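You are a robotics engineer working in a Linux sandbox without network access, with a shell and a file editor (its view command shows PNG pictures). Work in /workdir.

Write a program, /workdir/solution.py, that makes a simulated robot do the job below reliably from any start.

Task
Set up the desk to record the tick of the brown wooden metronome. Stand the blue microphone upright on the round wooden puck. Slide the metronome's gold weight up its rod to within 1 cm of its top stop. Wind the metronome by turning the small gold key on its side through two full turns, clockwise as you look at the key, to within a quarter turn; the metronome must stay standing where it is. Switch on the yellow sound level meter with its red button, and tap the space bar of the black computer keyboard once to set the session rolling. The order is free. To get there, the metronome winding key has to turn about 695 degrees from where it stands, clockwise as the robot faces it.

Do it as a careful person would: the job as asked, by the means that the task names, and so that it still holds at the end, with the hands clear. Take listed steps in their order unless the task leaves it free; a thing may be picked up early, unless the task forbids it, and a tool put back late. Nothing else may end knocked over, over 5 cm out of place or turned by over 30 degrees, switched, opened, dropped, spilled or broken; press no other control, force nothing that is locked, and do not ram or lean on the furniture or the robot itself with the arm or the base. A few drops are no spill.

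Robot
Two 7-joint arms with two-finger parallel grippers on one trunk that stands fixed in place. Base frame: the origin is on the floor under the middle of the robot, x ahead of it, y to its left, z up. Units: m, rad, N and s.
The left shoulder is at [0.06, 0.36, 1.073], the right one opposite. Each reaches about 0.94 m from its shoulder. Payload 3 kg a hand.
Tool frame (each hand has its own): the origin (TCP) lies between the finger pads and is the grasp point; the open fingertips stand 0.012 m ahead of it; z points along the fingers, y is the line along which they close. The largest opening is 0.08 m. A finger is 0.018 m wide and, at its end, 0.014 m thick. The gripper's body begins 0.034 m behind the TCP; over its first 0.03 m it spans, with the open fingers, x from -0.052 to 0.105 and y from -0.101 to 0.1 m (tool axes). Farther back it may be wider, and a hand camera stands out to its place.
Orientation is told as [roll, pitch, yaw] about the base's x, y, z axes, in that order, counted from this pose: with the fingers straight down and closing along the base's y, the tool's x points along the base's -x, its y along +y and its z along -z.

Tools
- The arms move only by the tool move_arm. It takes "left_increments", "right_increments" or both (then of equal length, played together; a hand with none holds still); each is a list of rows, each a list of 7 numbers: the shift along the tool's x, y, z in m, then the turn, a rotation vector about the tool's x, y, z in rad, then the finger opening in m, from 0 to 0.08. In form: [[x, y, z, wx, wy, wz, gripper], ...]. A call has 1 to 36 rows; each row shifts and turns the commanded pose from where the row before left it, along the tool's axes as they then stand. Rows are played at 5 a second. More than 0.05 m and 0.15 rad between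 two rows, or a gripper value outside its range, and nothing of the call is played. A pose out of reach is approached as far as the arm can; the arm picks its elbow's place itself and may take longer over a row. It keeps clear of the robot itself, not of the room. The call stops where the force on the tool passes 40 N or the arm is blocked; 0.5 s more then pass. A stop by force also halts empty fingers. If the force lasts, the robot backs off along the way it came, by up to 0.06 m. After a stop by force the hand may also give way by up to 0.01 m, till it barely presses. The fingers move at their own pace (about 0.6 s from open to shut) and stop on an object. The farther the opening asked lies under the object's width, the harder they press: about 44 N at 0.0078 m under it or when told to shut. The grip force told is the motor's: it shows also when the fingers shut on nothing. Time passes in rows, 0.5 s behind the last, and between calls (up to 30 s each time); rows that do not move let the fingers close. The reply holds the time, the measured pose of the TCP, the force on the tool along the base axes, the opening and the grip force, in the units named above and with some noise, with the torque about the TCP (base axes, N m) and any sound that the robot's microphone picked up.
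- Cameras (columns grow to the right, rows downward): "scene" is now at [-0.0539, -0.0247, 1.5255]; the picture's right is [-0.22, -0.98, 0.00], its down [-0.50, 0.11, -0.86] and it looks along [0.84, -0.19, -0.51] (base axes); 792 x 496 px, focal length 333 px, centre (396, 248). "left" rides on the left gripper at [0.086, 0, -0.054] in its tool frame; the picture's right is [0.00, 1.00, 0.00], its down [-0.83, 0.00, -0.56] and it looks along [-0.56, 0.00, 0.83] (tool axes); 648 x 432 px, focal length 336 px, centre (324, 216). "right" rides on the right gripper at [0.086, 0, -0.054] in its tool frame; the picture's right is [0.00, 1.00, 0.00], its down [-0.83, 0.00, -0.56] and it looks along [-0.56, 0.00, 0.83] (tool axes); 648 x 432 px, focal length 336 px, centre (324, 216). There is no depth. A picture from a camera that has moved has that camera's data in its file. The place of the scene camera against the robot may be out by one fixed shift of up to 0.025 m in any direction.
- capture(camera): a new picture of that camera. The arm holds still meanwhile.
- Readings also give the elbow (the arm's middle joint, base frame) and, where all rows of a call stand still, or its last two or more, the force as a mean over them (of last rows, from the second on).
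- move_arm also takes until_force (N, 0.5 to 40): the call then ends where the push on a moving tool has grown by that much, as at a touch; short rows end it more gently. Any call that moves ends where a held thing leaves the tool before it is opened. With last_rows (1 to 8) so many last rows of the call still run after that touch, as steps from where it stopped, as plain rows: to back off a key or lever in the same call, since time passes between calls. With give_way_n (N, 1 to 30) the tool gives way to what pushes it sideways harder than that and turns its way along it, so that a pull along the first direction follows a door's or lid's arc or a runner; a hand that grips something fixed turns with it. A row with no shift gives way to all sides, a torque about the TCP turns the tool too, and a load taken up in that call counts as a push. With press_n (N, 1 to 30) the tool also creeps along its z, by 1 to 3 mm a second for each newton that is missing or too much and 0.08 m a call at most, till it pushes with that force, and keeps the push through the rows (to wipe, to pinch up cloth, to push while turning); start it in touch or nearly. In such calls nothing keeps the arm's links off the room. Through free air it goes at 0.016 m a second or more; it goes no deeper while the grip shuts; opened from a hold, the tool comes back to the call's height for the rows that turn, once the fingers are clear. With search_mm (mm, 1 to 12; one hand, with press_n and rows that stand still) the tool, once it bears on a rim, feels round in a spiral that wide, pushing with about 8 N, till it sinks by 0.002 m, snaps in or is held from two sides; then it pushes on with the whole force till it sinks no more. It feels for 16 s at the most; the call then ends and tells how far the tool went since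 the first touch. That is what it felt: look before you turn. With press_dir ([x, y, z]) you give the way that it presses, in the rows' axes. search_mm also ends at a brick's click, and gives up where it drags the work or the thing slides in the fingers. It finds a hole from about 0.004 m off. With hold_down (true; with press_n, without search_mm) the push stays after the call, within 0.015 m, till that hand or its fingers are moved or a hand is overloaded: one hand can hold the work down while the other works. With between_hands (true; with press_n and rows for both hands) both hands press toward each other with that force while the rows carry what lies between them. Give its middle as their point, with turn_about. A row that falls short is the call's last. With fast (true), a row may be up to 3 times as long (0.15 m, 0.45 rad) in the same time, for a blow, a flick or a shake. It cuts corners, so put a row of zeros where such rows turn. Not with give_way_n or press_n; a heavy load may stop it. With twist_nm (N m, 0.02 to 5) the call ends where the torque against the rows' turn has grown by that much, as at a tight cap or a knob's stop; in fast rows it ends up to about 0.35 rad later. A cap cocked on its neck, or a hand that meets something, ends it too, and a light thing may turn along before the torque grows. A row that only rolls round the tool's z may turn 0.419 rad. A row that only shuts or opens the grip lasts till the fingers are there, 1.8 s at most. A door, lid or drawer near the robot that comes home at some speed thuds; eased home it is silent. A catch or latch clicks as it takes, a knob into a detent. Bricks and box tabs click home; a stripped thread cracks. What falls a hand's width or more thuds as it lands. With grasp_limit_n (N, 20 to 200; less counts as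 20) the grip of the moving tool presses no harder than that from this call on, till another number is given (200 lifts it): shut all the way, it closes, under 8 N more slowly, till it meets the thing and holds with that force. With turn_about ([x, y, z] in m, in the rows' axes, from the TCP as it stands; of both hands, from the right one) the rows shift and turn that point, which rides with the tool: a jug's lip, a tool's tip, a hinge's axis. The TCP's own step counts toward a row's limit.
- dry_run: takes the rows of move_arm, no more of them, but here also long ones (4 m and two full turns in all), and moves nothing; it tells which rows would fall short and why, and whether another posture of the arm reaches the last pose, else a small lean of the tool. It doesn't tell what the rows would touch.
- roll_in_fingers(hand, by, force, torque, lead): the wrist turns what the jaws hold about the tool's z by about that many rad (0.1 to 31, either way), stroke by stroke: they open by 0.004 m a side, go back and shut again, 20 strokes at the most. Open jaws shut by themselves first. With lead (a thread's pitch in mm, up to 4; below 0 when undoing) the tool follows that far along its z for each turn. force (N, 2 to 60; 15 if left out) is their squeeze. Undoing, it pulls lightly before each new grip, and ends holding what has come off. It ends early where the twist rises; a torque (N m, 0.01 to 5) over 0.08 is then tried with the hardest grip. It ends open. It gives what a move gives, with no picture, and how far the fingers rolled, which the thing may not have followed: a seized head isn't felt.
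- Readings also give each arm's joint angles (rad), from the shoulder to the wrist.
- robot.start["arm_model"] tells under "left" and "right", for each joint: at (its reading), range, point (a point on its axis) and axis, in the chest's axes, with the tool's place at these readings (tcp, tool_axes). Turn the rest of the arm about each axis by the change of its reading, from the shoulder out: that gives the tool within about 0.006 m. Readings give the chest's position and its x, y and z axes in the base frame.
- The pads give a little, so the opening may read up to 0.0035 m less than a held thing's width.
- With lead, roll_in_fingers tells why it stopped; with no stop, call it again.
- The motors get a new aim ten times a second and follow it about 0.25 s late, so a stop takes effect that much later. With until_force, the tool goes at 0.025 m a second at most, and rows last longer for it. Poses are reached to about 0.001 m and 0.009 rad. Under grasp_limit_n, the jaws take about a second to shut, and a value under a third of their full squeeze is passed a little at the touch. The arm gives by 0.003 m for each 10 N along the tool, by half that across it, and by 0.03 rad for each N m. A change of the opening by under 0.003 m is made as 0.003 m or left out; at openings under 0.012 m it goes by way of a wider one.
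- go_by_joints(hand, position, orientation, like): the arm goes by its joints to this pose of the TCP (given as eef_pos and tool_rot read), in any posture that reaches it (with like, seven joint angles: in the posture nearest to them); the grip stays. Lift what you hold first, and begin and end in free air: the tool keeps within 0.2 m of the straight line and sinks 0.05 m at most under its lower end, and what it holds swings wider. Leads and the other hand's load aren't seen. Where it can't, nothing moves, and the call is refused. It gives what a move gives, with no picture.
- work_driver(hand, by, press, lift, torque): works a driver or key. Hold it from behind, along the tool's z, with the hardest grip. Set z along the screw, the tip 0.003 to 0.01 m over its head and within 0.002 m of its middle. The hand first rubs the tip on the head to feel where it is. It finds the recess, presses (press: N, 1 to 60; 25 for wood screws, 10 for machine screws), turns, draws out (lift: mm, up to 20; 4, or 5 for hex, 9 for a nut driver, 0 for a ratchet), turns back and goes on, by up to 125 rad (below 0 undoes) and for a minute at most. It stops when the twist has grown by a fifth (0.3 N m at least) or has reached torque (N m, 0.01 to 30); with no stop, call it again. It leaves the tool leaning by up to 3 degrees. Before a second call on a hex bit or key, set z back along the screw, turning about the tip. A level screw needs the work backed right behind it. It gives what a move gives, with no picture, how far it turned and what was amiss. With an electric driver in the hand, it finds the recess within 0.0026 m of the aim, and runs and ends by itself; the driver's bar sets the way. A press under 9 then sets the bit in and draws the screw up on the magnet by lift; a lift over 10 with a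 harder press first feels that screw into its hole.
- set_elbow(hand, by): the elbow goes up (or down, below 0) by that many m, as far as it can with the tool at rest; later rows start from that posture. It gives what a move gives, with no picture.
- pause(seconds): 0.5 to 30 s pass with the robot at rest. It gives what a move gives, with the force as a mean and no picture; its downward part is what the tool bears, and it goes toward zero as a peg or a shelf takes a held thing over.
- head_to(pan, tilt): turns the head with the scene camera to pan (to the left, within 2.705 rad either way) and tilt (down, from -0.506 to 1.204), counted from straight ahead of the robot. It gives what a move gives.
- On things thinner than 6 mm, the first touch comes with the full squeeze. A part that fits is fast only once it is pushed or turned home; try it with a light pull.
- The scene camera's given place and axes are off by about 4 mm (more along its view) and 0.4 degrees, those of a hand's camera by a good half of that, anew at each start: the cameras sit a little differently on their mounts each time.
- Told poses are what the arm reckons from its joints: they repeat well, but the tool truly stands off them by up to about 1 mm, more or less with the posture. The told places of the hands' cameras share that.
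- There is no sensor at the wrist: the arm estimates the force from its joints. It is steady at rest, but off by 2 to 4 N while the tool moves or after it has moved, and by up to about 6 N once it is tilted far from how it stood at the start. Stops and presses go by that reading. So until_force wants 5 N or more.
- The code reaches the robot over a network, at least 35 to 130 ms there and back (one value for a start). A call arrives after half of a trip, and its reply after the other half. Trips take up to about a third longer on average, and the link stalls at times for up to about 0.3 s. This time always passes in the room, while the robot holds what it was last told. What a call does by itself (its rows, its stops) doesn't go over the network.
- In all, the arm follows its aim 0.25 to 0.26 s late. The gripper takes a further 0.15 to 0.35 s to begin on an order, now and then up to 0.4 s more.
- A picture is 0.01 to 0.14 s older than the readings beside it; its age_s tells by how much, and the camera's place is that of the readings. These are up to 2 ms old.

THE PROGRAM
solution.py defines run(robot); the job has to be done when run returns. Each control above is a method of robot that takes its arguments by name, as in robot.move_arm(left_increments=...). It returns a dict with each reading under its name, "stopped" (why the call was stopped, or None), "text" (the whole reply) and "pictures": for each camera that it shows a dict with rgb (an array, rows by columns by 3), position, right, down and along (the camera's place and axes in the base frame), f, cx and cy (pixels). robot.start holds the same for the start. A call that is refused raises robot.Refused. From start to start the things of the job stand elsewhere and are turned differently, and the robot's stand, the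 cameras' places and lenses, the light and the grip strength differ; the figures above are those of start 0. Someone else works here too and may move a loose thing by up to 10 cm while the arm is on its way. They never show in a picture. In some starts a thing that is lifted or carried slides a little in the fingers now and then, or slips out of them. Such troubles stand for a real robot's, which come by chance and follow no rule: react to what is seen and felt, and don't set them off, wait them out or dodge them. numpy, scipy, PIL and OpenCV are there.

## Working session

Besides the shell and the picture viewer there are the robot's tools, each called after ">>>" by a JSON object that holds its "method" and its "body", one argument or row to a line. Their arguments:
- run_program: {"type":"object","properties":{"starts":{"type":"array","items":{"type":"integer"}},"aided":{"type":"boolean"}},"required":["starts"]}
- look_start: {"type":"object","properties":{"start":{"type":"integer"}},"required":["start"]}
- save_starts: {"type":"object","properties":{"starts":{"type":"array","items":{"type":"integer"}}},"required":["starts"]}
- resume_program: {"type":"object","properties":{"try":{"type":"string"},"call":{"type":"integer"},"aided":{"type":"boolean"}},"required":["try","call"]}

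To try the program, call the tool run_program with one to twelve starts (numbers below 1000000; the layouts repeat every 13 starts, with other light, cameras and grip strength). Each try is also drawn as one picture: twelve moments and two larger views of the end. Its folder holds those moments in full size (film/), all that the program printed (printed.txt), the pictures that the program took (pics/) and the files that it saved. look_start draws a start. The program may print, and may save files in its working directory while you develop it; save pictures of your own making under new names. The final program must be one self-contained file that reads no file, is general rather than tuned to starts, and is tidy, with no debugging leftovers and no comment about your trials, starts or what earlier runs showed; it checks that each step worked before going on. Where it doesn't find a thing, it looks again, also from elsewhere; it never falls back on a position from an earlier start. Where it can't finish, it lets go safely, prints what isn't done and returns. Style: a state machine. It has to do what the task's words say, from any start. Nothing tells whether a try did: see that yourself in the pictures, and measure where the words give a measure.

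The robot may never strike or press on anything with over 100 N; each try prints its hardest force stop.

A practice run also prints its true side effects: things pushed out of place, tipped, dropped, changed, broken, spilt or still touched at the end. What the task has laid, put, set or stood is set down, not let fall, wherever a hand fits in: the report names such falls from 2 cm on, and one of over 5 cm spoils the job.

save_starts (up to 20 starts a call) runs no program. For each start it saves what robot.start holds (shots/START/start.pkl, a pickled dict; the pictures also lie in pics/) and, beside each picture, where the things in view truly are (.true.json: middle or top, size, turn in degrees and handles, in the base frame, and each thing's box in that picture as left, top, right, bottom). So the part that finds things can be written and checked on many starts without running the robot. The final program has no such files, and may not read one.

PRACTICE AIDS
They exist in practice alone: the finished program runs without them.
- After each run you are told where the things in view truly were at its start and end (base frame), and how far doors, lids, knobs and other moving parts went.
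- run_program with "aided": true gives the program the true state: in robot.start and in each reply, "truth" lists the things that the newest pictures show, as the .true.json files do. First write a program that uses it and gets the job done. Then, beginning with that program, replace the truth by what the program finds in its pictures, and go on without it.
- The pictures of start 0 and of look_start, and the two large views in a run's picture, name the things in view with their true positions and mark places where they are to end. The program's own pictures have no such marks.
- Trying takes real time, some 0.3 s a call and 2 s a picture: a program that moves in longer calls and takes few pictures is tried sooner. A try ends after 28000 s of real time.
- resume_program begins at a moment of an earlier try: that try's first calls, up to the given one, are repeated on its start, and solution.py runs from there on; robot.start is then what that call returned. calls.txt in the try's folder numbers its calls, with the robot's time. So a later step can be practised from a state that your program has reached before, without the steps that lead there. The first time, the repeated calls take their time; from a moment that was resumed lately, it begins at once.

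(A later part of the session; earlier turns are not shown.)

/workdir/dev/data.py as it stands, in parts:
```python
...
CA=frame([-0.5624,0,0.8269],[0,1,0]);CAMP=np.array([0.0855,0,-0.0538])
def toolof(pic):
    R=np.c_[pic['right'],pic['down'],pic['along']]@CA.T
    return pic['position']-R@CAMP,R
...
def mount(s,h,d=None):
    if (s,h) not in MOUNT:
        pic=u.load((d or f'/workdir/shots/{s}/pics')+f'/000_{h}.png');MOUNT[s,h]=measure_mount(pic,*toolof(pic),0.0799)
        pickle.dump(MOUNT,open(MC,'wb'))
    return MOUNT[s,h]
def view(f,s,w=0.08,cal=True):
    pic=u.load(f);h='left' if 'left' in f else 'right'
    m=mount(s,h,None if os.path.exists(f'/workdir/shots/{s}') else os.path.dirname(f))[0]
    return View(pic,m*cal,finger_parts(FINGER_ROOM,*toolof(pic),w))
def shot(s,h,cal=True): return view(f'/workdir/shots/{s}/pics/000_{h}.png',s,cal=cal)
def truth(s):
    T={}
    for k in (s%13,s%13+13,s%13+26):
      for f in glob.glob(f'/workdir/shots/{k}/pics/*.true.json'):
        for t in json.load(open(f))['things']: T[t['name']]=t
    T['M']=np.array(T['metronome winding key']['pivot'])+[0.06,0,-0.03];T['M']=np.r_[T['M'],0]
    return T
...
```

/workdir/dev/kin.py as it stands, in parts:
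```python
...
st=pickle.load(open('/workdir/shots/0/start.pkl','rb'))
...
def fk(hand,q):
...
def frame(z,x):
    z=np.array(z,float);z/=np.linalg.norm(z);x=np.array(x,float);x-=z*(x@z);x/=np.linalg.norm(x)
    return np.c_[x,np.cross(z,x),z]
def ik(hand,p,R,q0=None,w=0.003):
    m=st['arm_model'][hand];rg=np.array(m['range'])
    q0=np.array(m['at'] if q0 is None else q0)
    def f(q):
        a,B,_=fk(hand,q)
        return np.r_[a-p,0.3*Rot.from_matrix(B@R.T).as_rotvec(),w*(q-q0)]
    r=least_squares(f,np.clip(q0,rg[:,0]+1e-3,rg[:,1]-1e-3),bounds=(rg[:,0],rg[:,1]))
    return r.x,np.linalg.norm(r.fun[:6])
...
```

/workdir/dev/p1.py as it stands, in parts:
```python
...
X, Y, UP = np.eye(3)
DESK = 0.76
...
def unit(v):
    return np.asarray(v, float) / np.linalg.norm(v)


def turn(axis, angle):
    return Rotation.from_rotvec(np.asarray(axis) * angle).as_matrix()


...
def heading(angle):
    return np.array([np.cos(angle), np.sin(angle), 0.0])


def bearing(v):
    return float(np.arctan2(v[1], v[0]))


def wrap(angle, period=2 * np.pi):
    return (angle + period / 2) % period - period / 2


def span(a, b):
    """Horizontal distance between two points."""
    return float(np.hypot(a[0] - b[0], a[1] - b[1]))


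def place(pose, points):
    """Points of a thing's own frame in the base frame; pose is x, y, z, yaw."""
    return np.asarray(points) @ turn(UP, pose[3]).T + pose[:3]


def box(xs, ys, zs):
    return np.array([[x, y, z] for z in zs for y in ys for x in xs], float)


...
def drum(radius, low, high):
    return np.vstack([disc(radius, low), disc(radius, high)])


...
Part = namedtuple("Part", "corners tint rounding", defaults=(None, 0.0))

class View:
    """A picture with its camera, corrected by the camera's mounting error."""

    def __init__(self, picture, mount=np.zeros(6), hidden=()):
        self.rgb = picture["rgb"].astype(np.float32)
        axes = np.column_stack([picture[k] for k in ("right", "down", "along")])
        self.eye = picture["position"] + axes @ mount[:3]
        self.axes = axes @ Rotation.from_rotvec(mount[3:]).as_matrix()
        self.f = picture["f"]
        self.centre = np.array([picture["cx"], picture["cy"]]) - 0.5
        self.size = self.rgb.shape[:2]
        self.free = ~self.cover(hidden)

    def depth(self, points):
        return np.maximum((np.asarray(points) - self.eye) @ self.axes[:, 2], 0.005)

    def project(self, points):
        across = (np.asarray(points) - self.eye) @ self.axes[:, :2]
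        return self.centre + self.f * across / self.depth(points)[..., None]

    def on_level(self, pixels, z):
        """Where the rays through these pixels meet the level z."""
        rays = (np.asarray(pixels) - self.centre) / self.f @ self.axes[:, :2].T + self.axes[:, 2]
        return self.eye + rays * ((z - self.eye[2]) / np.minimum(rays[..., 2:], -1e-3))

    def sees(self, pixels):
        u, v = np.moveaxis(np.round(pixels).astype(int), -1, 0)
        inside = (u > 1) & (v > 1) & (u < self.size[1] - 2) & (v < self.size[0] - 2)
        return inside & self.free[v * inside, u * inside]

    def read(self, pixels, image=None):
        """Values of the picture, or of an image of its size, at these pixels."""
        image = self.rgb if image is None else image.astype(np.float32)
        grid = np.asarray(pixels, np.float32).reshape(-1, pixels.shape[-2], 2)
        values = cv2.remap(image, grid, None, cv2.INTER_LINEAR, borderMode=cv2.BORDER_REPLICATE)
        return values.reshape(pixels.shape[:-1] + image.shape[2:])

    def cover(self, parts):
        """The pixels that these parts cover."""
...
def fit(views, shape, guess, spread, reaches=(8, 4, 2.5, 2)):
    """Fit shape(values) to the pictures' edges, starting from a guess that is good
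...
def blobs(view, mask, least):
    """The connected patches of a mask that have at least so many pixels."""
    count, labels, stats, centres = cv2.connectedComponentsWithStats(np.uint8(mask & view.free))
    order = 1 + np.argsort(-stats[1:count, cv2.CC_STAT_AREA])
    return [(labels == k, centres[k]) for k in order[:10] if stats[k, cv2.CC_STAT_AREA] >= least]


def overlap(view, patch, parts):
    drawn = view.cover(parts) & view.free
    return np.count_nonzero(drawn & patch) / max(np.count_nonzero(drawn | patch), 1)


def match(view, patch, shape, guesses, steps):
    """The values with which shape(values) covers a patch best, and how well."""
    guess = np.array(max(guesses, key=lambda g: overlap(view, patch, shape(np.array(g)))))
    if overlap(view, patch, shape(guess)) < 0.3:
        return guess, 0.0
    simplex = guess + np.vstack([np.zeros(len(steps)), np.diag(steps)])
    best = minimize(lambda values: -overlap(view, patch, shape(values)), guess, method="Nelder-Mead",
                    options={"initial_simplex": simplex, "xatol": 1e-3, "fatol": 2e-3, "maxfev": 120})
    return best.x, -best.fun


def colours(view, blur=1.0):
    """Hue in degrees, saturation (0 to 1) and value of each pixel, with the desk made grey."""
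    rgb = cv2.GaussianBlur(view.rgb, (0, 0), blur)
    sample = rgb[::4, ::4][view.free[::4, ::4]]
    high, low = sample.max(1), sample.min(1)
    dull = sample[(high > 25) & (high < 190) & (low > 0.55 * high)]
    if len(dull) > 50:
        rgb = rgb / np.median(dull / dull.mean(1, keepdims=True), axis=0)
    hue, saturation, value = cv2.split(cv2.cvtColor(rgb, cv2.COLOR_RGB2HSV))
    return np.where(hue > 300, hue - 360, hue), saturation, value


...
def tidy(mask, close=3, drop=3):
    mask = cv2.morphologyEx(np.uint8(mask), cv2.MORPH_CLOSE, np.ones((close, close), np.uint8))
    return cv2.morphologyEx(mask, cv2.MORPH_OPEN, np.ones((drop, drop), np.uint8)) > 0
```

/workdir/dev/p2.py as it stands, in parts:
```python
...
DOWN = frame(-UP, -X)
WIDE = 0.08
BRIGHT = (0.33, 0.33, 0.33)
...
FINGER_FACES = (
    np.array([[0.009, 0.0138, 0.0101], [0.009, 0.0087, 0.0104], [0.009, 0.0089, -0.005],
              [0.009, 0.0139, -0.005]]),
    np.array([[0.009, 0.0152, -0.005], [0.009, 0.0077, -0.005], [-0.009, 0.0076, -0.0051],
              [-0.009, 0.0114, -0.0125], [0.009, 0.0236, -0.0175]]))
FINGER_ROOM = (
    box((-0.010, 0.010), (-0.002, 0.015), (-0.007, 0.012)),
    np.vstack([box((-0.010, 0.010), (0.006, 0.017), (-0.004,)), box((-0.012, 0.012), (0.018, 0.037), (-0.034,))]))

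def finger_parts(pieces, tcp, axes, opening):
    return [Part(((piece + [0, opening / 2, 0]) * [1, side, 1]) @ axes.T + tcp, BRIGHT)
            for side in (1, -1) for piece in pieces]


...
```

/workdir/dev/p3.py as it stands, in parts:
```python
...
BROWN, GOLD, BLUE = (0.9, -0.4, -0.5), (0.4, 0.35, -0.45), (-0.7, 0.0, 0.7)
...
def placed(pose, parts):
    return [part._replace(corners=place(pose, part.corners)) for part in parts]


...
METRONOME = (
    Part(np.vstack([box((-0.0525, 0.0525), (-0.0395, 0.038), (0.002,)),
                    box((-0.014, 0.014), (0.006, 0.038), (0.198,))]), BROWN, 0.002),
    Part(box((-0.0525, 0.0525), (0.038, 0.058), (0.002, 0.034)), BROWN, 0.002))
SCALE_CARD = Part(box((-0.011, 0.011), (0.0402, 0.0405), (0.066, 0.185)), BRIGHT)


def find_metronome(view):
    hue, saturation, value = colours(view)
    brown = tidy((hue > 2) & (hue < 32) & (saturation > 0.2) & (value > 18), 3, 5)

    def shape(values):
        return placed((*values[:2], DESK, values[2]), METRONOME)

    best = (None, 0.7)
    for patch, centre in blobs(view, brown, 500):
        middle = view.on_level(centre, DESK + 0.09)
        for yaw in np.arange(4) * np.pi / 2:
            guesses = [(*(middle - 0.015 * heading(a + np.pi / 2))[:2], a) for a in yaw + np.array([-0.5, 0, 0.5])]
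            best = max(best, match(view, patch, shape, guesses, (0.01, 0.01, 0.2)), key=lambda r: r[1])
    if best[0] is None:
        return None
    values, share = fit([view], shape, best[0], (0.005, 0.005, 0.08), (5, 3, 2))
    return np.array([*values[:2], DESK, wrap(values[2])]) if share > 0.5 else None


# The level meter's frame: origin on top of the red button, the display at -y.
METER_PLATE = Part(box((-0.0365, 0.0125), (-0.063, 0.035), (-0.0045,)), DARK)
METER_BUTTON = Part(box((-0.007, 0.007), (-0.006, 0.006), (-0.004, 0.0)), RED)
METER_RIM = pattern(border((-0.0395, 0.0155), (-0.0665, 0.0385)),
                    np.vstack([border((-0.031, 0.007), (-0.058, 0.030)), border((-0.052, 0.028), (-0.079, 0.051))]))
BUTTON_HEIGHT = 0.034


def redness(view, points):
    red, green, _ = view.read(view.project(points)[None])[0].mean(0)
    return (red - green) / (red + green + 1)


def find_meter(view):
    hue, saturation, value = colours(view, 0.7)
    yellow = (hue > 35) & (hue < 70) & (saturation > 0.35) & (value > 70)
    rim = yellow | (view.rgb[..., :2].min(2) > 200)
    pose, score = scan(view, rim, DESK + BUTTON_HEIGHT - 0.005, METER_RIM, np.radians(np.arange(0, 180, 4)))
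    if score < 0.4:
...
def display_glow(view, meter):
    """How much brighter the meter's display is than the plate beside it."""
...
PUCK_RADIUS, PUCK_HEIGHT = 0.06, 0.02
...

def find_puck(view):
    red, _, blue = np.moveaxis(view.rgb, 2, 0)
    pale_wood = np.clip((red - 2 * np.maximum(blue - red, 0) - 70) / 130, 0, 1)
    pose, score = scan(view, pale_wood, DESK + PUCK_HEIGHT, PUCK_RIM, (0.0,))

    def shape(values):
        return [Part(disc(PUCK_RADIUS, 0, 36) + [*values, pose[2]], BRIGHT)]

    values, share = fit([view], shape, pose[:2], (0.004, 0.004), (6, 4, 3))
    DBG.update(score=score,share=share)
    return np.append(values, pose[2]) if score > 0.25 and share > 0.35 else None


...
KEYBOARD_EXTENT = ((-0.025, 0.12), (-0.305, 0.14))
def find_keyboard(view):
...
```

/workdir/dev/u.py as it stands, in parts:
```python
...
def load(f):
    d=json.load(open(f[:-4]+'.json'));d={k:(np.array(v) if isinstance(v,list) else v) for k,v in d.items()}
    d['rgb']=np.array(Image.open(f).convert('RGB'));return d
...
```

View /workdir/v/a.png

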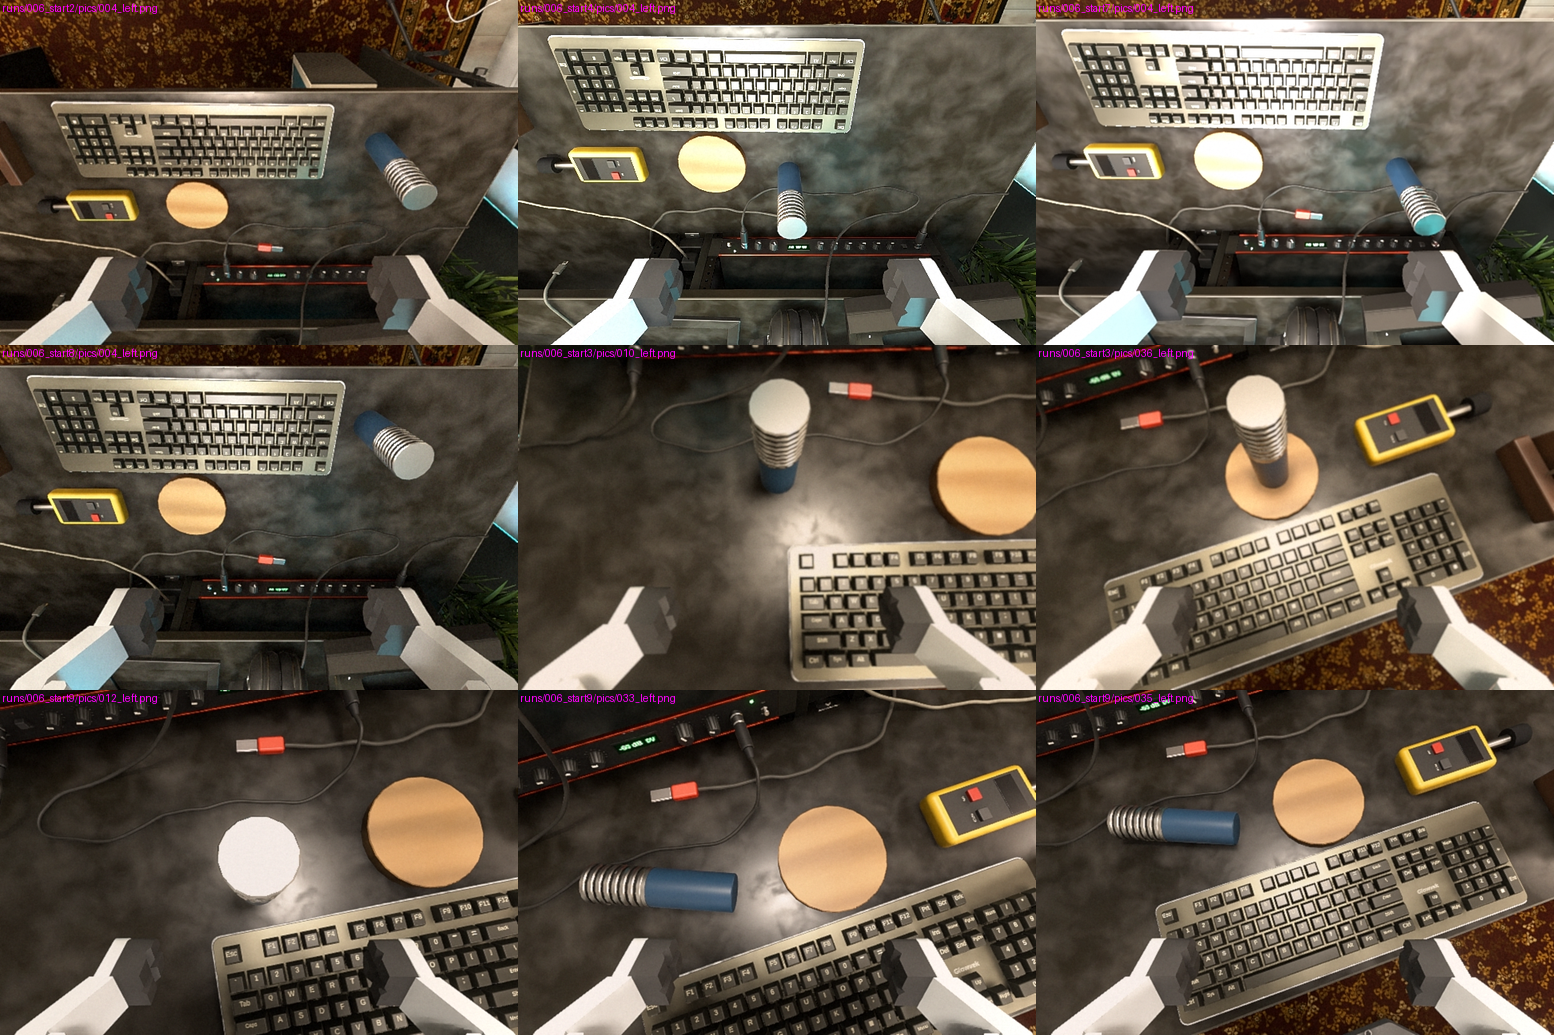

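```bash
cd /workdir/dev; cat > t8.py <<'E'
from kin import *
np.set_printoptions(precision=2,suppress=True,linewidth=200)
print(np.array(st['arm_model']['left']['range']).T)
for z in (0.89,0.93,0.99):
  print('z',z)
  for r in (0.55,0.6,0.65,0.7,0.75,0.8,0.83,0.86,0.9,0.93):
    o=[]
    for th in range(0,61,5):
        t=np.radians(th);R=frame([np.sin(t),0,-np.cos(t)],[-1,0,0])
        q,e=ik('left',np.array([0.06+r,0.36,z]),R,q0=[0,.5,0,1.5,0,1,0],w=0.001)
        d=np.hypot(r-0.207*np.sin(t)-0.088*np.cos(t),z+0.207*np.cos(t)-0.088*np.sin(t)-1.073)
        o.append(f'{d:.2f}/{q[5]:.1f}' + ('!' if e>0.002 or abs(q[4])>.3 else ' '))
    print(r,' '.join(f'{x:>10}' for x in o))
print('key posture')
for x in (0.35,0.4,0.45,0.5):
  for z in (0.85,0.95):
    q,e=ik('right',np.array([x,-0.33,z]),frame([1,0,0],[0,0,1]),q0=[-0.85,1.0,0.7,2.5,2.75,1.55,-0.6],w=0.001);print(x,z,q,round(e,4))
E
python3 t8.py; grep -h "^joints" ../runs/00[34]*/printed.txt | cut -c1-260; python3 -c "
import sys;sys.path.insert(0,'.')
from data import *
for s in range(13):
    T=truth(s);print(s,T['ribbon microphone']['centre'],T['record rest puck']['centre'],T['M'][:2])"
```

```text
[[-2.86 -1.73 -2.86  0.1  -2.86 -0.58 -3.65]
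 [ 2.86  1.73  2.86  3.04  2.86  3.12  2.08]]
z 0.89
0.55  0.46/0.6   0.44/0.5   0.43/0.4   0.41/0.2   0.40/0.1  0.38/-0.0  0.37/-0.2  0.36/-0.3  0.36/-0.5  0.36/-0.6! 0.35/-0.6! 0.36/-0.6! 0.36/-0.6!
0.6  0.51/0.7   0.49/0.6   0.48/0.5   0.46/0.3   0.45/0.2   0.43/0.0  0.42/-0.1  0.41/-0.2  0.41/-0.4  0.40/-0.5  0.40/-0.6! 0.40/-0.6! 0.41/-0.6!
0.65  0.56/0.8   0.54/0.7   0.53/0.5   0.51/0.4   0.50/0.3   0.48/0.1  0.47/-0.0  0.46/-0.2  0.46/-0.3  0.45/-0.4  0.45/-0.6  0.45/-0.6! 0.45/-0.6!
0.7  0.61/0.9   0.59/0.8   0.58/0.6   0.56/0.5   0.55/0.3   0.53/0.2   0.52/0.1  0.51/-0.1  0.51/-0.2  0.50/-0.3  0.50/-0.5  0.50/-0.6! 0.50/-0.6!
0.75  0.66/1.0   0.64/0.9   0.63/0.7   0.61/0.6   0.60/0.4   0.58/0.3   0.57/0.2   0.56/0.0  0.56/-0.1  0.55/-0.2  0.55/-0.4  0.55/-0.5  0.55/-0.6!
0.8  0.71/1.3   0.69/1.1   0.68/0.9   0.66/0.7   0.65/0.6   0.63/0.4   0.62/0.3   0.61/0.1   0.60/0.0  0.60/-0.1  0.60/-0.2  0.60/-0.4  0.60/-0.5 
0.83  0.74/1.4!  0.72/1.3!  0.71/1.0   0.69/0.8   0.68/0.7   0.66/0.5   0.65/0.4   0.64/0.2   0.63/0.1  0.63/-0.0  0.63/-0.2  0.63/-0.3  0.63/-0.4 
0.86  0.77/1.3!  0.75/1.2!  0.74/1.2!  0.72/1.1   0.71/0.8   0.69/0.6   0.68/0.5   0.67/0.3   0.66/0.2   0.66/0.0  0.66/-0.1  0.65/-0.2  0.66/-0.3 
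0.9  0.81/1.2!  0.79/1.2!  0.78/1.1!  0.76/1.0!  0.75/0.9!  0.73/0.9!  0.72/0.8!  0.71/0.5   0.70/0.4   0.70/0.2   0.69/0.1  0.69/-0.0  0.69/-0.2 
0.93  0.84/1.2!  0.82/1.1!  0.81/1.0!  0.79/1.0!  0.78/0.9!  0.76/0.8!  0.75/0.7!  0.74/0.6!  0.73/0.5!  0.73/0.4!  0.72/0.3!  0.72/0.2!  0.72/0.1!
z 0.93
0.55  0.47/0.7   0.45/0.6   0.43/0.5   0.41/0.3   0.40/0.2   0.38/0.1  0.37/-0.1  0.36/-0.2  0.35/-0.4  0.35/-0.5  0.34/-0.6! 0.34/-0.6! 0.35/-0.6!
0.6  0.52/0.8   0.50/0.7   0.48/0.5   0.46/0.4   0.45/0.3   0.43/0.1  0.42/-0.0  0.41/-0.1  0.40/-0.3  0.40/-0.4  0.39/-0.6  0.39/-0.6! 0.39/-0.6!
0.65  0.57/0.9   0.55/0.7   0.53/0.6   0.51/0.5   0.50/0.3   0.48/0.2   0.47/0.1  0.46/-0.1  0.45/-0.2  0.45/-0.3  0.44/-0.5  0.44/-0.6! 0.44/-0.6!
0.7  0.62/1.0   0.60/0.8   0.58/0.7   0.56/0.6   0.55/0.4   0.53/0.3   0.52/0.1   0.51/0.0  0.50/-0.1  0.49/-0.3  0.49/-0.4  0.49/-0.5  0.49/-0.6!
0.75  0.67/1.1   0.65/0.9   0.63/0.8   0.61/0.7   0.60/0.5   0.58/0.4   0.57/0.2   0.56/0.1  0.55/-0.0  0.54/-0.2  0.54/-0.3  0.54/-0.4  0.54/-0.5 
0.8  0.71/1.3   0.70/1.1   0.68/0.9   0.66/0.8   0.65/0.6   0.63/0.5   0.62/0.3   0.61/0.2   0.60/0.1  0.59/-0.1  0.59/-0.2  0.59/-0.3  0.59/-0.4 
0.83  0.74/1.4!  0.73/1.3!  0.71/1.1   0.69/0.9   0.68/0.7   0.66/0.6   0.65/0.4   0.64/0.3   0.63/0.1   0.62/0.0  0.62/-0.1  0.62/-0.2  0.62/-0.4 
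0.86  0.77/1.3!  0.76/1.3!  0.74/1.2!  0.72/1.1!  0.71/0.9   0.69/0.7   0.68/0.5   0.67/0.4   0.66/0.2   0.65/0.1  0.65/-0.0  0.65/-0.2  0.65/-0.3 
0.9  0.81/1.3!  0.80/1.2!  0.78/1.1!  0.76/1.1!  0.75/1.0!  0.73/0.9!  0.72/0.8   0.71/0.6   0.70/0.4   0.69/0.2   0.69/0.1  0.69/-0.0  0.69/-0.1 
0.93  0.84/1.2!  0.83/1.2!  0.81/1.1!  0.79/1.0!  0.78/0.9!  0.76/0.9!  0.75/0.8!  0.74/0.7!  0.73/0.6!  0.72/0.5!  0.72/0.3   0.72/0.2   0.72/0.1 
z 0.99
0.55  0.48/0.9   0.46/0.8   0.44/0.6   0.42/0.5   0.40/0.4   0.39/0.2   0.37/0.1  0.36/-0.0  0.35/-0.2  0.34/-0.3  0.34/-0.5  0.33/-0.6! 0.33/-0.6!
0.6  0.53/0.9   0.51/0.8   0.49/0.7   0.47/0.5   0.45/0.4   0.44/0.3   0.42/0.1   0.41/0.0  0.40/-0.1  0.39/-0.3  0.39/-0.4  0.38/-0.6  0.38/-0.6!
0.65  0.58/1.0   0.56/0.9   0.54/0.7   0.52/0.6   0.50/0.5   0.49/0.3   0.47/0.2   0.46/0.1  0.45/-0.1  0.44/-0.2  0.44/-0.4  0.43/-0.5  0.43/-0.6!
0.7  0.62/1.1   0.61/1.0   0.59/0.8   0.57/0.7   0.55/0.5   0.54/0.4   0.52/0.3   0.51/0.1  0.50/-0.0  0.49/-0.1  0.49/-0.3  0.48/-0.4  0.48/-0.5 
0.75  0.67/1.2   0.65/1.1   0.64/0.9   0.62/0.8   0.60/0.6   0.59/0.5   0.57/0.3   0.56/0.2   0.55/0.1  0.54/-0.1  0.54/-0.2  0.53/-0.3  0.53/-0.5 
0.8  0.72/1.5!  0.70/1.2   0.69/1.1   0.67/0.9   0.65/0.7   0.64/0.6   0.62/0.4   0.61/0.3   0.60/0.2   0.59/0.0  0.59/-0.1  0.58/-0.2  0.58/-0.4 
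0.83  0.75/1.5!  0.73/1.4!  0.72/1.2   0.70/1.0   0.68/0.8   0.67/0.7   0.65/0.5   0.64/0.4   0.63/0.2   0.62/0.1  0.62/-0.0  0.61/-0.2  0.61/-0.3 
0.86  0.78/1.4!  0.76/1.3!  0.74/1.3!  0.73/1.2!  0.71/1.0   0.70/0.8   0.68/0.6   0.67/0.5   0.66/0.3   0.65/0.2   0.65/0.0  0.64/-0.1  0.64/-0.2 
0.9  0.82/1.3!  0.80/1.3!  0.78/1.2!  0.77/1.1!  0.75/1.1!  0.74/1.0!  0.72/0.9!  0.71/0.7   0.70/0.5   0.69/0.3   0.69/0.2   0.68/0.0  0.68/-0.1 
0.93  0.85/1.3!  0.83/1.2!  0.81/1.2!  0.80/1.1!  0.78/1.0!  0.77/0.9!  0.75/0.9!  0.74/0.8!  0.73/0.7!  0.72/0.6!  0.72/0.4   0.71/0.2   0.71/0.1 
key posture
0.35 0.85 [-2.37  1.39  0.48  3.04  1.77  0.76 -1.17] 0.0002
0.35 0.95 [-2.86  1.73  0.49  3.04  2.44  0.19 -1.97] 0.0308
0.4 0.85 [-1.39  0.89  0.66  3.04  2.35  1.64 -0.81] 0.0
0.4 0.95 [-2.55  1.73  0.71  3.04  2.4   0.51 -1.72] 0.0124
0.45 0.85 [-1.1   0.72  0.73  2.96  2.69  1.72 -0.58] 0.0
0.45 0.95 [-2.04  1.33  1.16  3.04  2.57  1.03 -1.24] 0.0
0.5 0.85 [-1.08  0.74  0.8   2.84  2.77  1.61 -0.56] 0.0
0.5 0.95 [-1.74  0.86  1.39  2.94  2.84  1.26 -0.8 ] 0.0
joints t 33.3 right [0.4999, -0.3302, 0.8504] [-1.934, 1.571, 1.211] F [4.3, -0.4, -1.5] T [-0.06, 0.02, 0.28] w 0.04 0.1 q [-1.421, 1.056, 0.897, 2.805, 2.539, 1.421, -0.859] STOP None []
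joints t 29.7 right [0.4999, -0.3302, 0.8499] [-2.787, 1.571, 0.354] F [2.4, 0.4, 0.1] T [-0.18, 0.17, 0.18] w 0.0342 0.2 q [-1.424, 1.066, 0.895, 2.803, 2.538, 1.422, -0.871] STOP None []
0 [0.775, 0.314, 0.835] [0.82, 0.03, 0.77] [ 0.7  -0.33]
1 [0.896, 0.307, 0.835] [0.898, 0.084, 0.77] [ 0.75 -0.28]
2 [0.74, 0.408, 0.835] [0.87, 0.08, 0.77] [ 0.75 -0.28]
3 [0.893, 0.325, 0.835] [0.87, 0.08, 0.77] [ 0.75 -0.28]
4 [0.793, 0.218, 0.835] [0.77, 0.08, 0.77] [ 0.65 -0.28]
5 [0.771, 0.17, 0.835] [0.783, 0.032, 0.77] [ 0.65 -0.28]
6 [0.781, 0.218, 0.835] [0.77, 0.08, 0.77] [ 0.65 -0.28]
7 [0.79, 0.388, 0.835] [0.77, 0.08, 0.77] [ 0.65 -0.28]
8 [0.628, 0.367, 0.835] [0.77, 0.08, 0.77] [ 0.65 -0.28]
9 [0.8, 0.211, 0.835] [0.82, 0.03, 0.77] [ 0.7  -0.33]
10 [0.799, 0.213, 0.835] [0.77, 0.08, 0.77] [ 0.65 -0.28]
11 [0.837, 0.349, 0.835] [0.862, 0.023, 0.77] [ 0.7  -0.33]
12 [0.844, 0.287, 0.835] [0.82, 0.03, 0.77] [ 0.7  -0.33]
```

```bash
cd /workdir/dev; cat > t9.py <<'E'
from kin import *
np.set_printoptions(precision=2,suppress=True,linewidth=200)
D=frame([0,0,-1],[-1,0,0]);K=frame([1,0,0],[0,0,1])
P=np.array([[0,0,.012],[.105,.1,-.034],[.105,-.1,-.034],[-.052,.1,-.034],[-.052,-.1,-.034],[.12,0,-.06]])
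for a,b in (((.48,-.33,.95),(.5,-.33,.85)),((.43,-.28,.95),(.46,-.28,.85)),((.38,-.33,1.0),(.46,-.28,.87)),((.38,-.36,.98),(.46,-.28,.85)),((.40,-.36,1.1),(.46,-.28,.85)),((.38,-.36,.98),(.51,-.33,.85)),((.38,-.36,.98),(.56,-.28,.85))):
    q0,e0=ik('right',np.array(a),D,w=.001);q1,e1=ik('right',np.array(b),K,q0=[-1.2,1.0,0.8,2.8,2.6,1.5,-0.7],w=.003)
    print(a,b,q0,q1,round(e0+e1,4))
    print('   ',' '.join(str(max((p+R@x for x in P),key=lambda v:v[0])) for p,R,_ in (fk('right',q0+(q1-q0)*t) for t in np.linspace(0,1,9))))
E
python3 t9.py; cat ../runs/004_start0/calls.txt | sed -n 18,26p
```

```text
(0.48, -0.33, 0.95) (0.5, -0.33, 0.85) [ 0.02 -0.18  0.05  2.63  0.01  0.7   0.06] [-1.28  0.91  0.87  2.82  2.63  1.52 -0.73] 0.0
    [ 0.53 -0.43  0.98] [ 0.51 -0.25  0.92] [ 0.49 -0.26  0.87] [ 0.48 -0.26  0.85] [ 0.48 -0.27  0.83] [ 0.49 -0.29  0.83] [ 0.5  -0.33  0.82] [ 0.49 -0.38  0.81] [ 0.51 -0.33  0.85]
(0.43, -0.28, 0.95) (0.46, -0.28, 0.85) [ 0.09 -0.32  0.13  2.76  0.06  0.7   0.17] [-1.19  1.01  0.82  2.91  2.63  1.69 -0.86] 0.0
    [ 0.48 -0.38  0.98] [ 0.45 -0.21  0.91] [ 0.43 -0.21  0.86] [ 0.41 -0.21  0.84] [ 0.41 -0.21  0.83] [ 0.43 -0.23  0.83] [ 0.45 -0.27  0.82] [ 0.45 -0.33  0.81] [ 0.47 -0.28  0.85]
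(0.38, -0.33, 1.0) (0.46, -0.28, 0.87) [ 0.04 -0.64  0.05  2.86  0.04  0.91  0.06] [-1.26  0.97  0.91  2.95  2.68  1.65 -0.85] 0.0
    [ 0.43 -0.43  1.03] [ 0.42 -0.23  0.97] [ 0.41 -0.23  0.92] [ 0.41 -0.23  0.89] [ 0.42 -0.23  0.88] [ 0.44 -0.25  0.87] [ 0.45 -0.29  0.85] [ 0.45 -0.34  0.84] [ 0.47 -0.28  0.87]
(0.38, -0.36, 0.98) (0.46, -0.28, 0.85) [-0.   -0.6   0.    2.9   0.    0.84 -0.  ] [-1.19  1.01  0.82  2.91  2.63  1.69 -0.86] 0.0
    [ 0.43 -0.26  1.01] [ 0.42 -0.26  0.95] [ 0.4  -0.26  0.91] [ 0.4  -0.25  0.88] [ 0.41 -0.25  0.86] [ 0.43 -0.26  0.85] [ 0.45 -0.3   0.84] [ 0.45 -0.34  0.82] [ 0.47 -0.28  0.85]
(0.4, -0.36, 1.1) (0.46, -0.28, 0.85) [-0.   -0.68  0.    2.63  0.    1.2  -0.  ] [-1.19  1.01  0.82  2.91  2.63  1.69 -0.86] 0.0
    [ 0.45 -0.26  1.13] [ 0.45 -0.24  1.06] [ 0.45 -0.23  1.  ] [ 0.46 -0.23  0.96] [ 0.48 -0.24  0.93] [ 0.49 -0.28  0.9 ] [ 0.49 -0.32  0.87] [ 0.47 -0.36  0.83] [ 0.47 -0.28  0.85]
(0.38, -0.36, 0.98) (0.51, -0.33, 0.85) [-0.   -0.6   0.    2.9   0.    0.84 -0.  ] [-1.27  0.92  0.88  2.8   2.65  1.5  -0.73] 0.0
    [ 0.43 -0.26  1.01] [ 0.43 -0.27  0.96] [ 0.43 -0.27  0.92] [ 0.44 -0.27  0.89] [ 0.45 -0.28  0.87] [ 0.47 -0.3   0.85] [ 0.49 -0.34  0.84] [ 0.49 -0.39  0.82] [ 0.52 -0.33  0.85]
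(0.38, -0.36, 0.98) (0.56, -0.28, 0.85) [-0.   -0.6   0.    2.9   0.    0.84 -0.  ] [-1.12  1.04  0.94  2.65  2.78  1.5  -0.81] 0.0
    [ 0.43 -0.26  1.01] [ 0.43 -0.26  0.96] [ 0.44 -0.25  0.93] [ 0.45 -0.24  0.9 ] [ 0.48 -0.24  0.88] [ 0.51 -0.26  0.86] [ 0.53 -0.29  0.85] [ 0.54 -0.34  0.82] [ 0.57 -0.28  0.85]
18 25.5 s move_arm
19 29.7 s go_by_joints
20 32.1 s move_arm
21 32.2 s capture
22 33.4 s move_arm
23 35.6 s move_arm
24 35.7 s capture
25 37.7 s move_arm
26 38.9 s move_arm
```

```bash
cd /workdir/dev; python3 - <<'E'
s=open('p1.py').read()
a=s.index('class View:');b=s.index('    def depth(')
s=s[:a]+'''class View:
    """A picture with its camera's place and axes (right, down, along)."""

    def __init__(self, picture, eye, axes, hidden=()):
        self.rgb = picture["rgb"].astype(np.float32)
        self.eye, self.axes, self.f = eye, axes, picture["f"]
        self.centre = np.array([picture["cx"], picture["cy"]]) - 0.5
        self.size = self.rgb.shape[:2]
        self.free = ~self.cover(hidden)

'''+s[b:]
a=s.index('    def on_level(');b=s.index('    def sees(')
s=s[:a]+'''    def on_plane(self, pixel, point, normal=UP):
        """Where the ray through a pixel meets a plane."""
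        ray = self.axes @ np.append((pixel - self.centre) / self.f, 1.0)
        return self.eye + ray * np.dot(point - self.eye, normal) / np.dot(ray, normal)

'''+s[b:]
a=s.index('def overlap(');b=s.index('def match(')
s=s[:a]+'''def overlap(view, patch, parts):
    """How well a patch agrees with the parts that have the first part's colour."""
    drawn = view.cover([p for p in parts if p.tint == parts[0].tint]) & view.free
    drawn &= ~view.cover([p for p in parts if p.tint != parts[0].tint])
    return np.count_nonzero(drawn & patch) / max(np.count_nonzero(drawn | patch), 1)


'''+s[b:]
s=s.replace('''def colours(view, blur=1.0):''','''def shade(view, image, parts):
    """The mean of an image of the picture's size over what these parts cover."""
    covered = view.cover(parts) & view.free
    return float(image[covered].sum() / max(covered.sum(), 1))


def colours(view, blur=1.0):''')
open('p1.py','w').write(s)

s=open('p2.py').read()
a=s.index('def finger_parts(')
s=s[:a]+'''def finger_parts(pieces, opening, tcp=np.zeros(3), axes=np.eye(3)):
    return [Part(((piece + [0, opening / 2, 0]) * [1, side, 1]) @ axes.T + tcp, BRIGHT)
            for side in (1, -1) for piece in pieces]


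def measure_mount(picture, eye, axes, opening):
    """A hand camera's true place and axes in the tool frame, from the rough ones
    and where it sees its own fingers; and the share of their outline that matches."""
    view = View(picture, eye, axes)
    faces = finger_parts(FINGER_FACES, opening)

    def corrected(error):
        return eye + axes @ error[:3], axes @ Rotation.from_rotvec(error[3:]).as_matrix()

    def shape(error):
        true_eye, true_axes = corrected(error)
        return [face._replace(corners=(face.corners - true_eye) @ true_axes @ axes.T + eye) for face in faces]

    spread = [0.002, 0.002, 0.003] + [0.003] * 3
    rough = [fit([view], shape, [0, down, along, 0, 0, 0], spread, (14, 8, 4, 2))
             for down, along in ((0, 0), (0, 0.005), (0, -0.005), (0.003, 0), (-0.003, 0))]
    error, share = fit([view], shape, max(rough, key=lambda r: r[1])[0] * [1, 1, 1, 0, 0, 0], spread, (3, 2, 2))
    return corrected(error), share


'''
open('p2.py','w').write(s)

s=open('p3.py').read()
a=s.index('SCALE_CARD =');b=s.index("# The level meter's frame")
s=s[:a]+'''SCALE_CARD = Part(box((-0.011, 0.011), (0.0402, 0.0405), (0.066, 0.185)), BRIGHT)
ROD_PIVOT = np.array([0.0, 0.051, 0.042])
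WEIGHT = np.vstack([box((-0.01, 0.01), (-0.005, 0.005), (0.008,)), box((-0.006, 0.006), (-0.005, 0.005), (-0.008,))])
WEIGHT_TOP_STOP = 0.134
KEY_AXIS = np.array([0.0, 0.0, 0.03])
KEY_WING = box((-0.083, -0.068), (-0.0135, 0.0135), (-0.0018, 0.0018))
KEY_STEM = drum(0.002, -0.068, -0.049)[:, ::-1]
POSE_SPREAD = (0.004, 0.004, 0.0015, 0.04)


def weight_part(pose, swing, height):
    """The weight at a height along the rod, which leans by swing."""
    return Part(place(pose, (WEIGHT + height * UP) @ turn(Y, swing).T + ROD_PIVOT), GOLD)


def key_parts(pose, angle):
    return [Part(place(pose, piece @ turn(X, angle).T + KEY_AXIS), GOLD) for piece in (KEY_WING, KEY_STEM)]


def gold_mask(view):
    hue, saturation, value = colours(view, 0.8)
    red, green, blue = np.moveaxis(view.rgb, 2, 0)
    glinting = (red > 235) & (green > 215) & (blue < green - 15)
    return (hue > 30) & (hue < 58) & (saturation > 0.38) & (value > 25) | glinting


def find_metronome(view):
    hue, saturation, value = colours(view)
    brown = tidy((hue > 2) & (hue < 32) & (saturation > 0.2) & (value > 18), 3, 5)
    gold = gold_mask(view)

    def shape(values):
        return placed(np.insert(values, 2, DESK), METRONOME)

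    best = (None, 0.0)
    for patch, centre in blobs(view, brown, 500):
        filled = ndimage.binary_fill_holes(tidy(patch, 15, 1))
        middle = view.on_plane(centre, (DESK + 0.09) * UP)
        for yaw in np.arange(4) * np.pi / 2:
            guesses = [(*(middle - 0.015 * heading(a + np.pi / 2))[:2], a) for a in yaw + np.array([-0.5, 0, 0.5])]
            values, covered = match(view, filled, shape, guesses, (0.01, 0.01, 0.2))
            if covered > 0.65:
                values, share = fit([view], shape, values, (0.005, 0.005, 0.08), (5, 3, 2))
                pose = np.insert(values, 2, DESK)
                key = shade(view, gold, key_parts(pose, 0.0))
                if share > 0.4 and key > 0.1 and covered + share + key > best[1]:
                    best = (pose, covered + share + key)
                    DBG.update(covered=covered, share=share, key=key)
    return best[0]


def find_weight(view, pose):
    """The metronome's pose, the rod's swing and the weight's height along the rod."""
    pose, _ = fit([view], lambda p: placed(p, METRONOME + (SCALE_CARD,)), pose, POSE_SPREAD, (12, 6, 3))
    sweep = Part(place(pose, box((-0.03, 0.03), (0.05,), (0.08, 0.19))))
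    best = (None, 0.45)
    for patch, centre in blobs(view, tidy(gold_mask(view) & view.cover([sweep]), 5, 3), 60):
        offset = view.on_plane(centre, place(pose, ROD_PIVOT), turn(UP, pose[3]) @ Y) - place(pose, ROD_PIVOT)
        guess = (np.arctan2(offset @ heading(pose[3]), offset[2]), np.linalg.norm(offset))
        found = match(view, patch, lambda v: [weight_part(pose, *v)], [guess], (0.02, 0.002))
        best = max(best, found, key=lambda r: r[1])
    if best[0] is None:
        return None

    def shape(values):
        return placed(values[:4], METRONOME + (SCALE_CARD,)) + [weight_part(values[:4], *values[4:])]

    values, share = fit([view], shape, [*pose, *best[0]], POSE_SPREAD + (0.02, 0.002), (4, 3, 2))
    DBG.update(covered=best[1], share=share)
    return (values[:4], *values[4:]) if share > 0.35 else None


def find_key(views, pose):
    """The metronome's pose and the angle of the key's wing from level, within half a turn."""
    pose, _ = fit(views, lambda p: placed(p, METRONOME), pose, POSE_SPREAD, (16, 8, 4, 3))
    sweep = Part(place(pose, drum(0.017, -0.086, -0.049)[:, ::-1] + KEY_AXIS))
    patches = [tidy(gold_mask(view), 3, 2) & view.cover([sweep]) & view.free for view in views]
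    covered, angle = max((np.mean([overlap(view, patch, key_parts(pose, a)) for view, patch in zip(views, patches)]), a)
                         for a in np.radians(np.arange(0, 180, 4)))

    def shape(values):
        return placed(values[:4], METRONOME) + key_parts(values[:4], values[4])

    values, share = fit(views, shape, [*pose, angle], POSE_SPREAD + (0.1,), (4, 3, 2))
    DBG.update(covered=covered, share=share)
    return (values[:4], values[4]) if covered > 0.3 and share > 0.35 else None


'''+s[b:]
s+='''# The microphone: the middle of its foot, and the direction from there to its head.
Microphone = namedtuple("Microphone", "foot axis")
MIC_RADIUS, MIC_BODY, MIC_HEIGHT = 0.021, 0.089, 0.151


def mic_parts(mic):
    axes = frame(mic.axis, np.array([0.6, 0.5, 0.4]))
    return [Part(drum(MIC_RADIUS - 0.001, 0, MIC_BODY) @ axes.T + mic.foot, BLUE),
            Part(drum(MIC_RADIUS, MIC_BODY, MIC_HEIGHT) @ axes.T + mic.foot, BRIGHT)]


def standing(values, level=DESK):
    return Microphone(np.array([*values, level]), UP)


def lying(values):
    axis = heading(values[2])
    return Microphone(np.array([*values[:2], DESK + MIC_RADIUS]) - axis * MIC_BODY / 2, axis)


def blue_mask(view):
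    hue, saturation, value = colours(view)
    return tidy((hue > 195) & (hue < 250) & (saturation > 0.25) & (value > 20), 5, 3)


def find_microphone(view):
    """The microphone on the desk, standing or lying."""
    best = (None, 0.0)
    for patch, centre in blobs(view, blue_mask(view), 120):
        tries = [(standing, [view.on_plane(centre, (DESK + z) * UP)[:2] for z in (0.02, 0.045)], (0.005, 0.005))]
        middle = view.on_plane(centre, (DESK + MIC_RADIUS) * UP)[:2]
        tries += [(lying, [(*middle, a + half) for a in np.arange(0, np.pi, 0.26)], (0.005, 0.005, 0.15))
                  for half in (0, np.pi)]
        for posture, guesses, steps in tries:
            def shape(values):
                return mic_parts(posture(values))

            values, covered = match(view, patch, shape, guesses, steps)
            if covered > 0.55:
                values, share = fit([view], shape, values, steps, (6, 4, 3))
                if share > 0.4 and covered + share > best[1]:
                    best = (posture(values), covered + share)
                    DBG.update(covered=covered, share=share)
    return best[0]


def confirm_microphone(view, mic):
    """The microphone standing near where it is expected, whatever light tints it."""
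    def shape(values):
        return [part._replace(tint=None) for part in mic_parts(standing(values, mic.foot[2]))]

    values, share = fit([view], shape, mic.foot[:2], (0.005, 0.005), (10, 5, 3))
    DBG.update(share=share)
    return standing(values, mic.foot[2]) if share > 0.5 else None


def find_held_microphone(view, mic, tcp, axes):
    """The microphone in the fingers, where it may have slid and tilted since it was mic."""
    def moved(values):
        slide, shift, tilt = values
        swing = turn(axes[:, 1], tilt)
        offset = mic.foot - tcp - slide * mic.axis + shift * np.cross(axes[:, 1], mic.axis)
        return Microphone(tcp + swing @ offset, swing @ mic.axis)

    def shape(values):
        return mic_parts(moved(values))

    steps = (0.003, 0.002, 0.04)
    guesses = [np.zeros(3)]
    for patch, _ in blobs(view, blue_mask(view), 800)[:1]:
        trials = [(slide, 0, tilt) for slide in (0, 0.01, 0.02) for tilt in (-0.3, -0.15, 0, 0.15, 0.3)]
        guesses.append(match(view, patch, shape, trials, steps)[0])
    values, share = max((fit([view], shape, guess, steps, (8, 4, 3)) for guess in guesses), key=lambda r: r[1])
    DBG.update(share=share, values=values)
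    return moved(values) if share > 0.35 else None


'''
s=s.replace('''def find_puck(view):
''','''def find_puck(view):
''')
open('p3.py','w').write(s)
E
cat > p4.py <<'E'
# --------------------------------------------------------------------- hands

class Setback(Exception):
    """A step did not go as planned."""


def need(condition, complaint):
    """The condition's value if it holds; else the step is set back."""
    if condition is None or condition is False or condition is np.False_:
        raise Setback(complaint)
    return condition


class Hand:
    """One arm with its gripper and camera. It remembers the stations in free air
    by which it left home, so that it can always return the same way."""

    def __init__(self, robot, side, home, lookouts):
        self.robot, self.side = robot, side
        self.home, self.lookouts = np.array(home), lookouts
        self.opening = WIDE
        self.stations = []
        self.note(robot.start)
        self.usual_joints = list(robot.start[side + "_joint angles"])
        picture = robot.start["pictures"][side]
        camera_axes = np.column_stack([picture[k] for k in ("right", "down", "along")])
        self.told_mount = self.axes.T @ (picture["position"] - self.tcp), self.axes.T @ camera_axes
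        self.mount, self.mount_share = self.told_mount, 0.4
        self.calibrate(picture)

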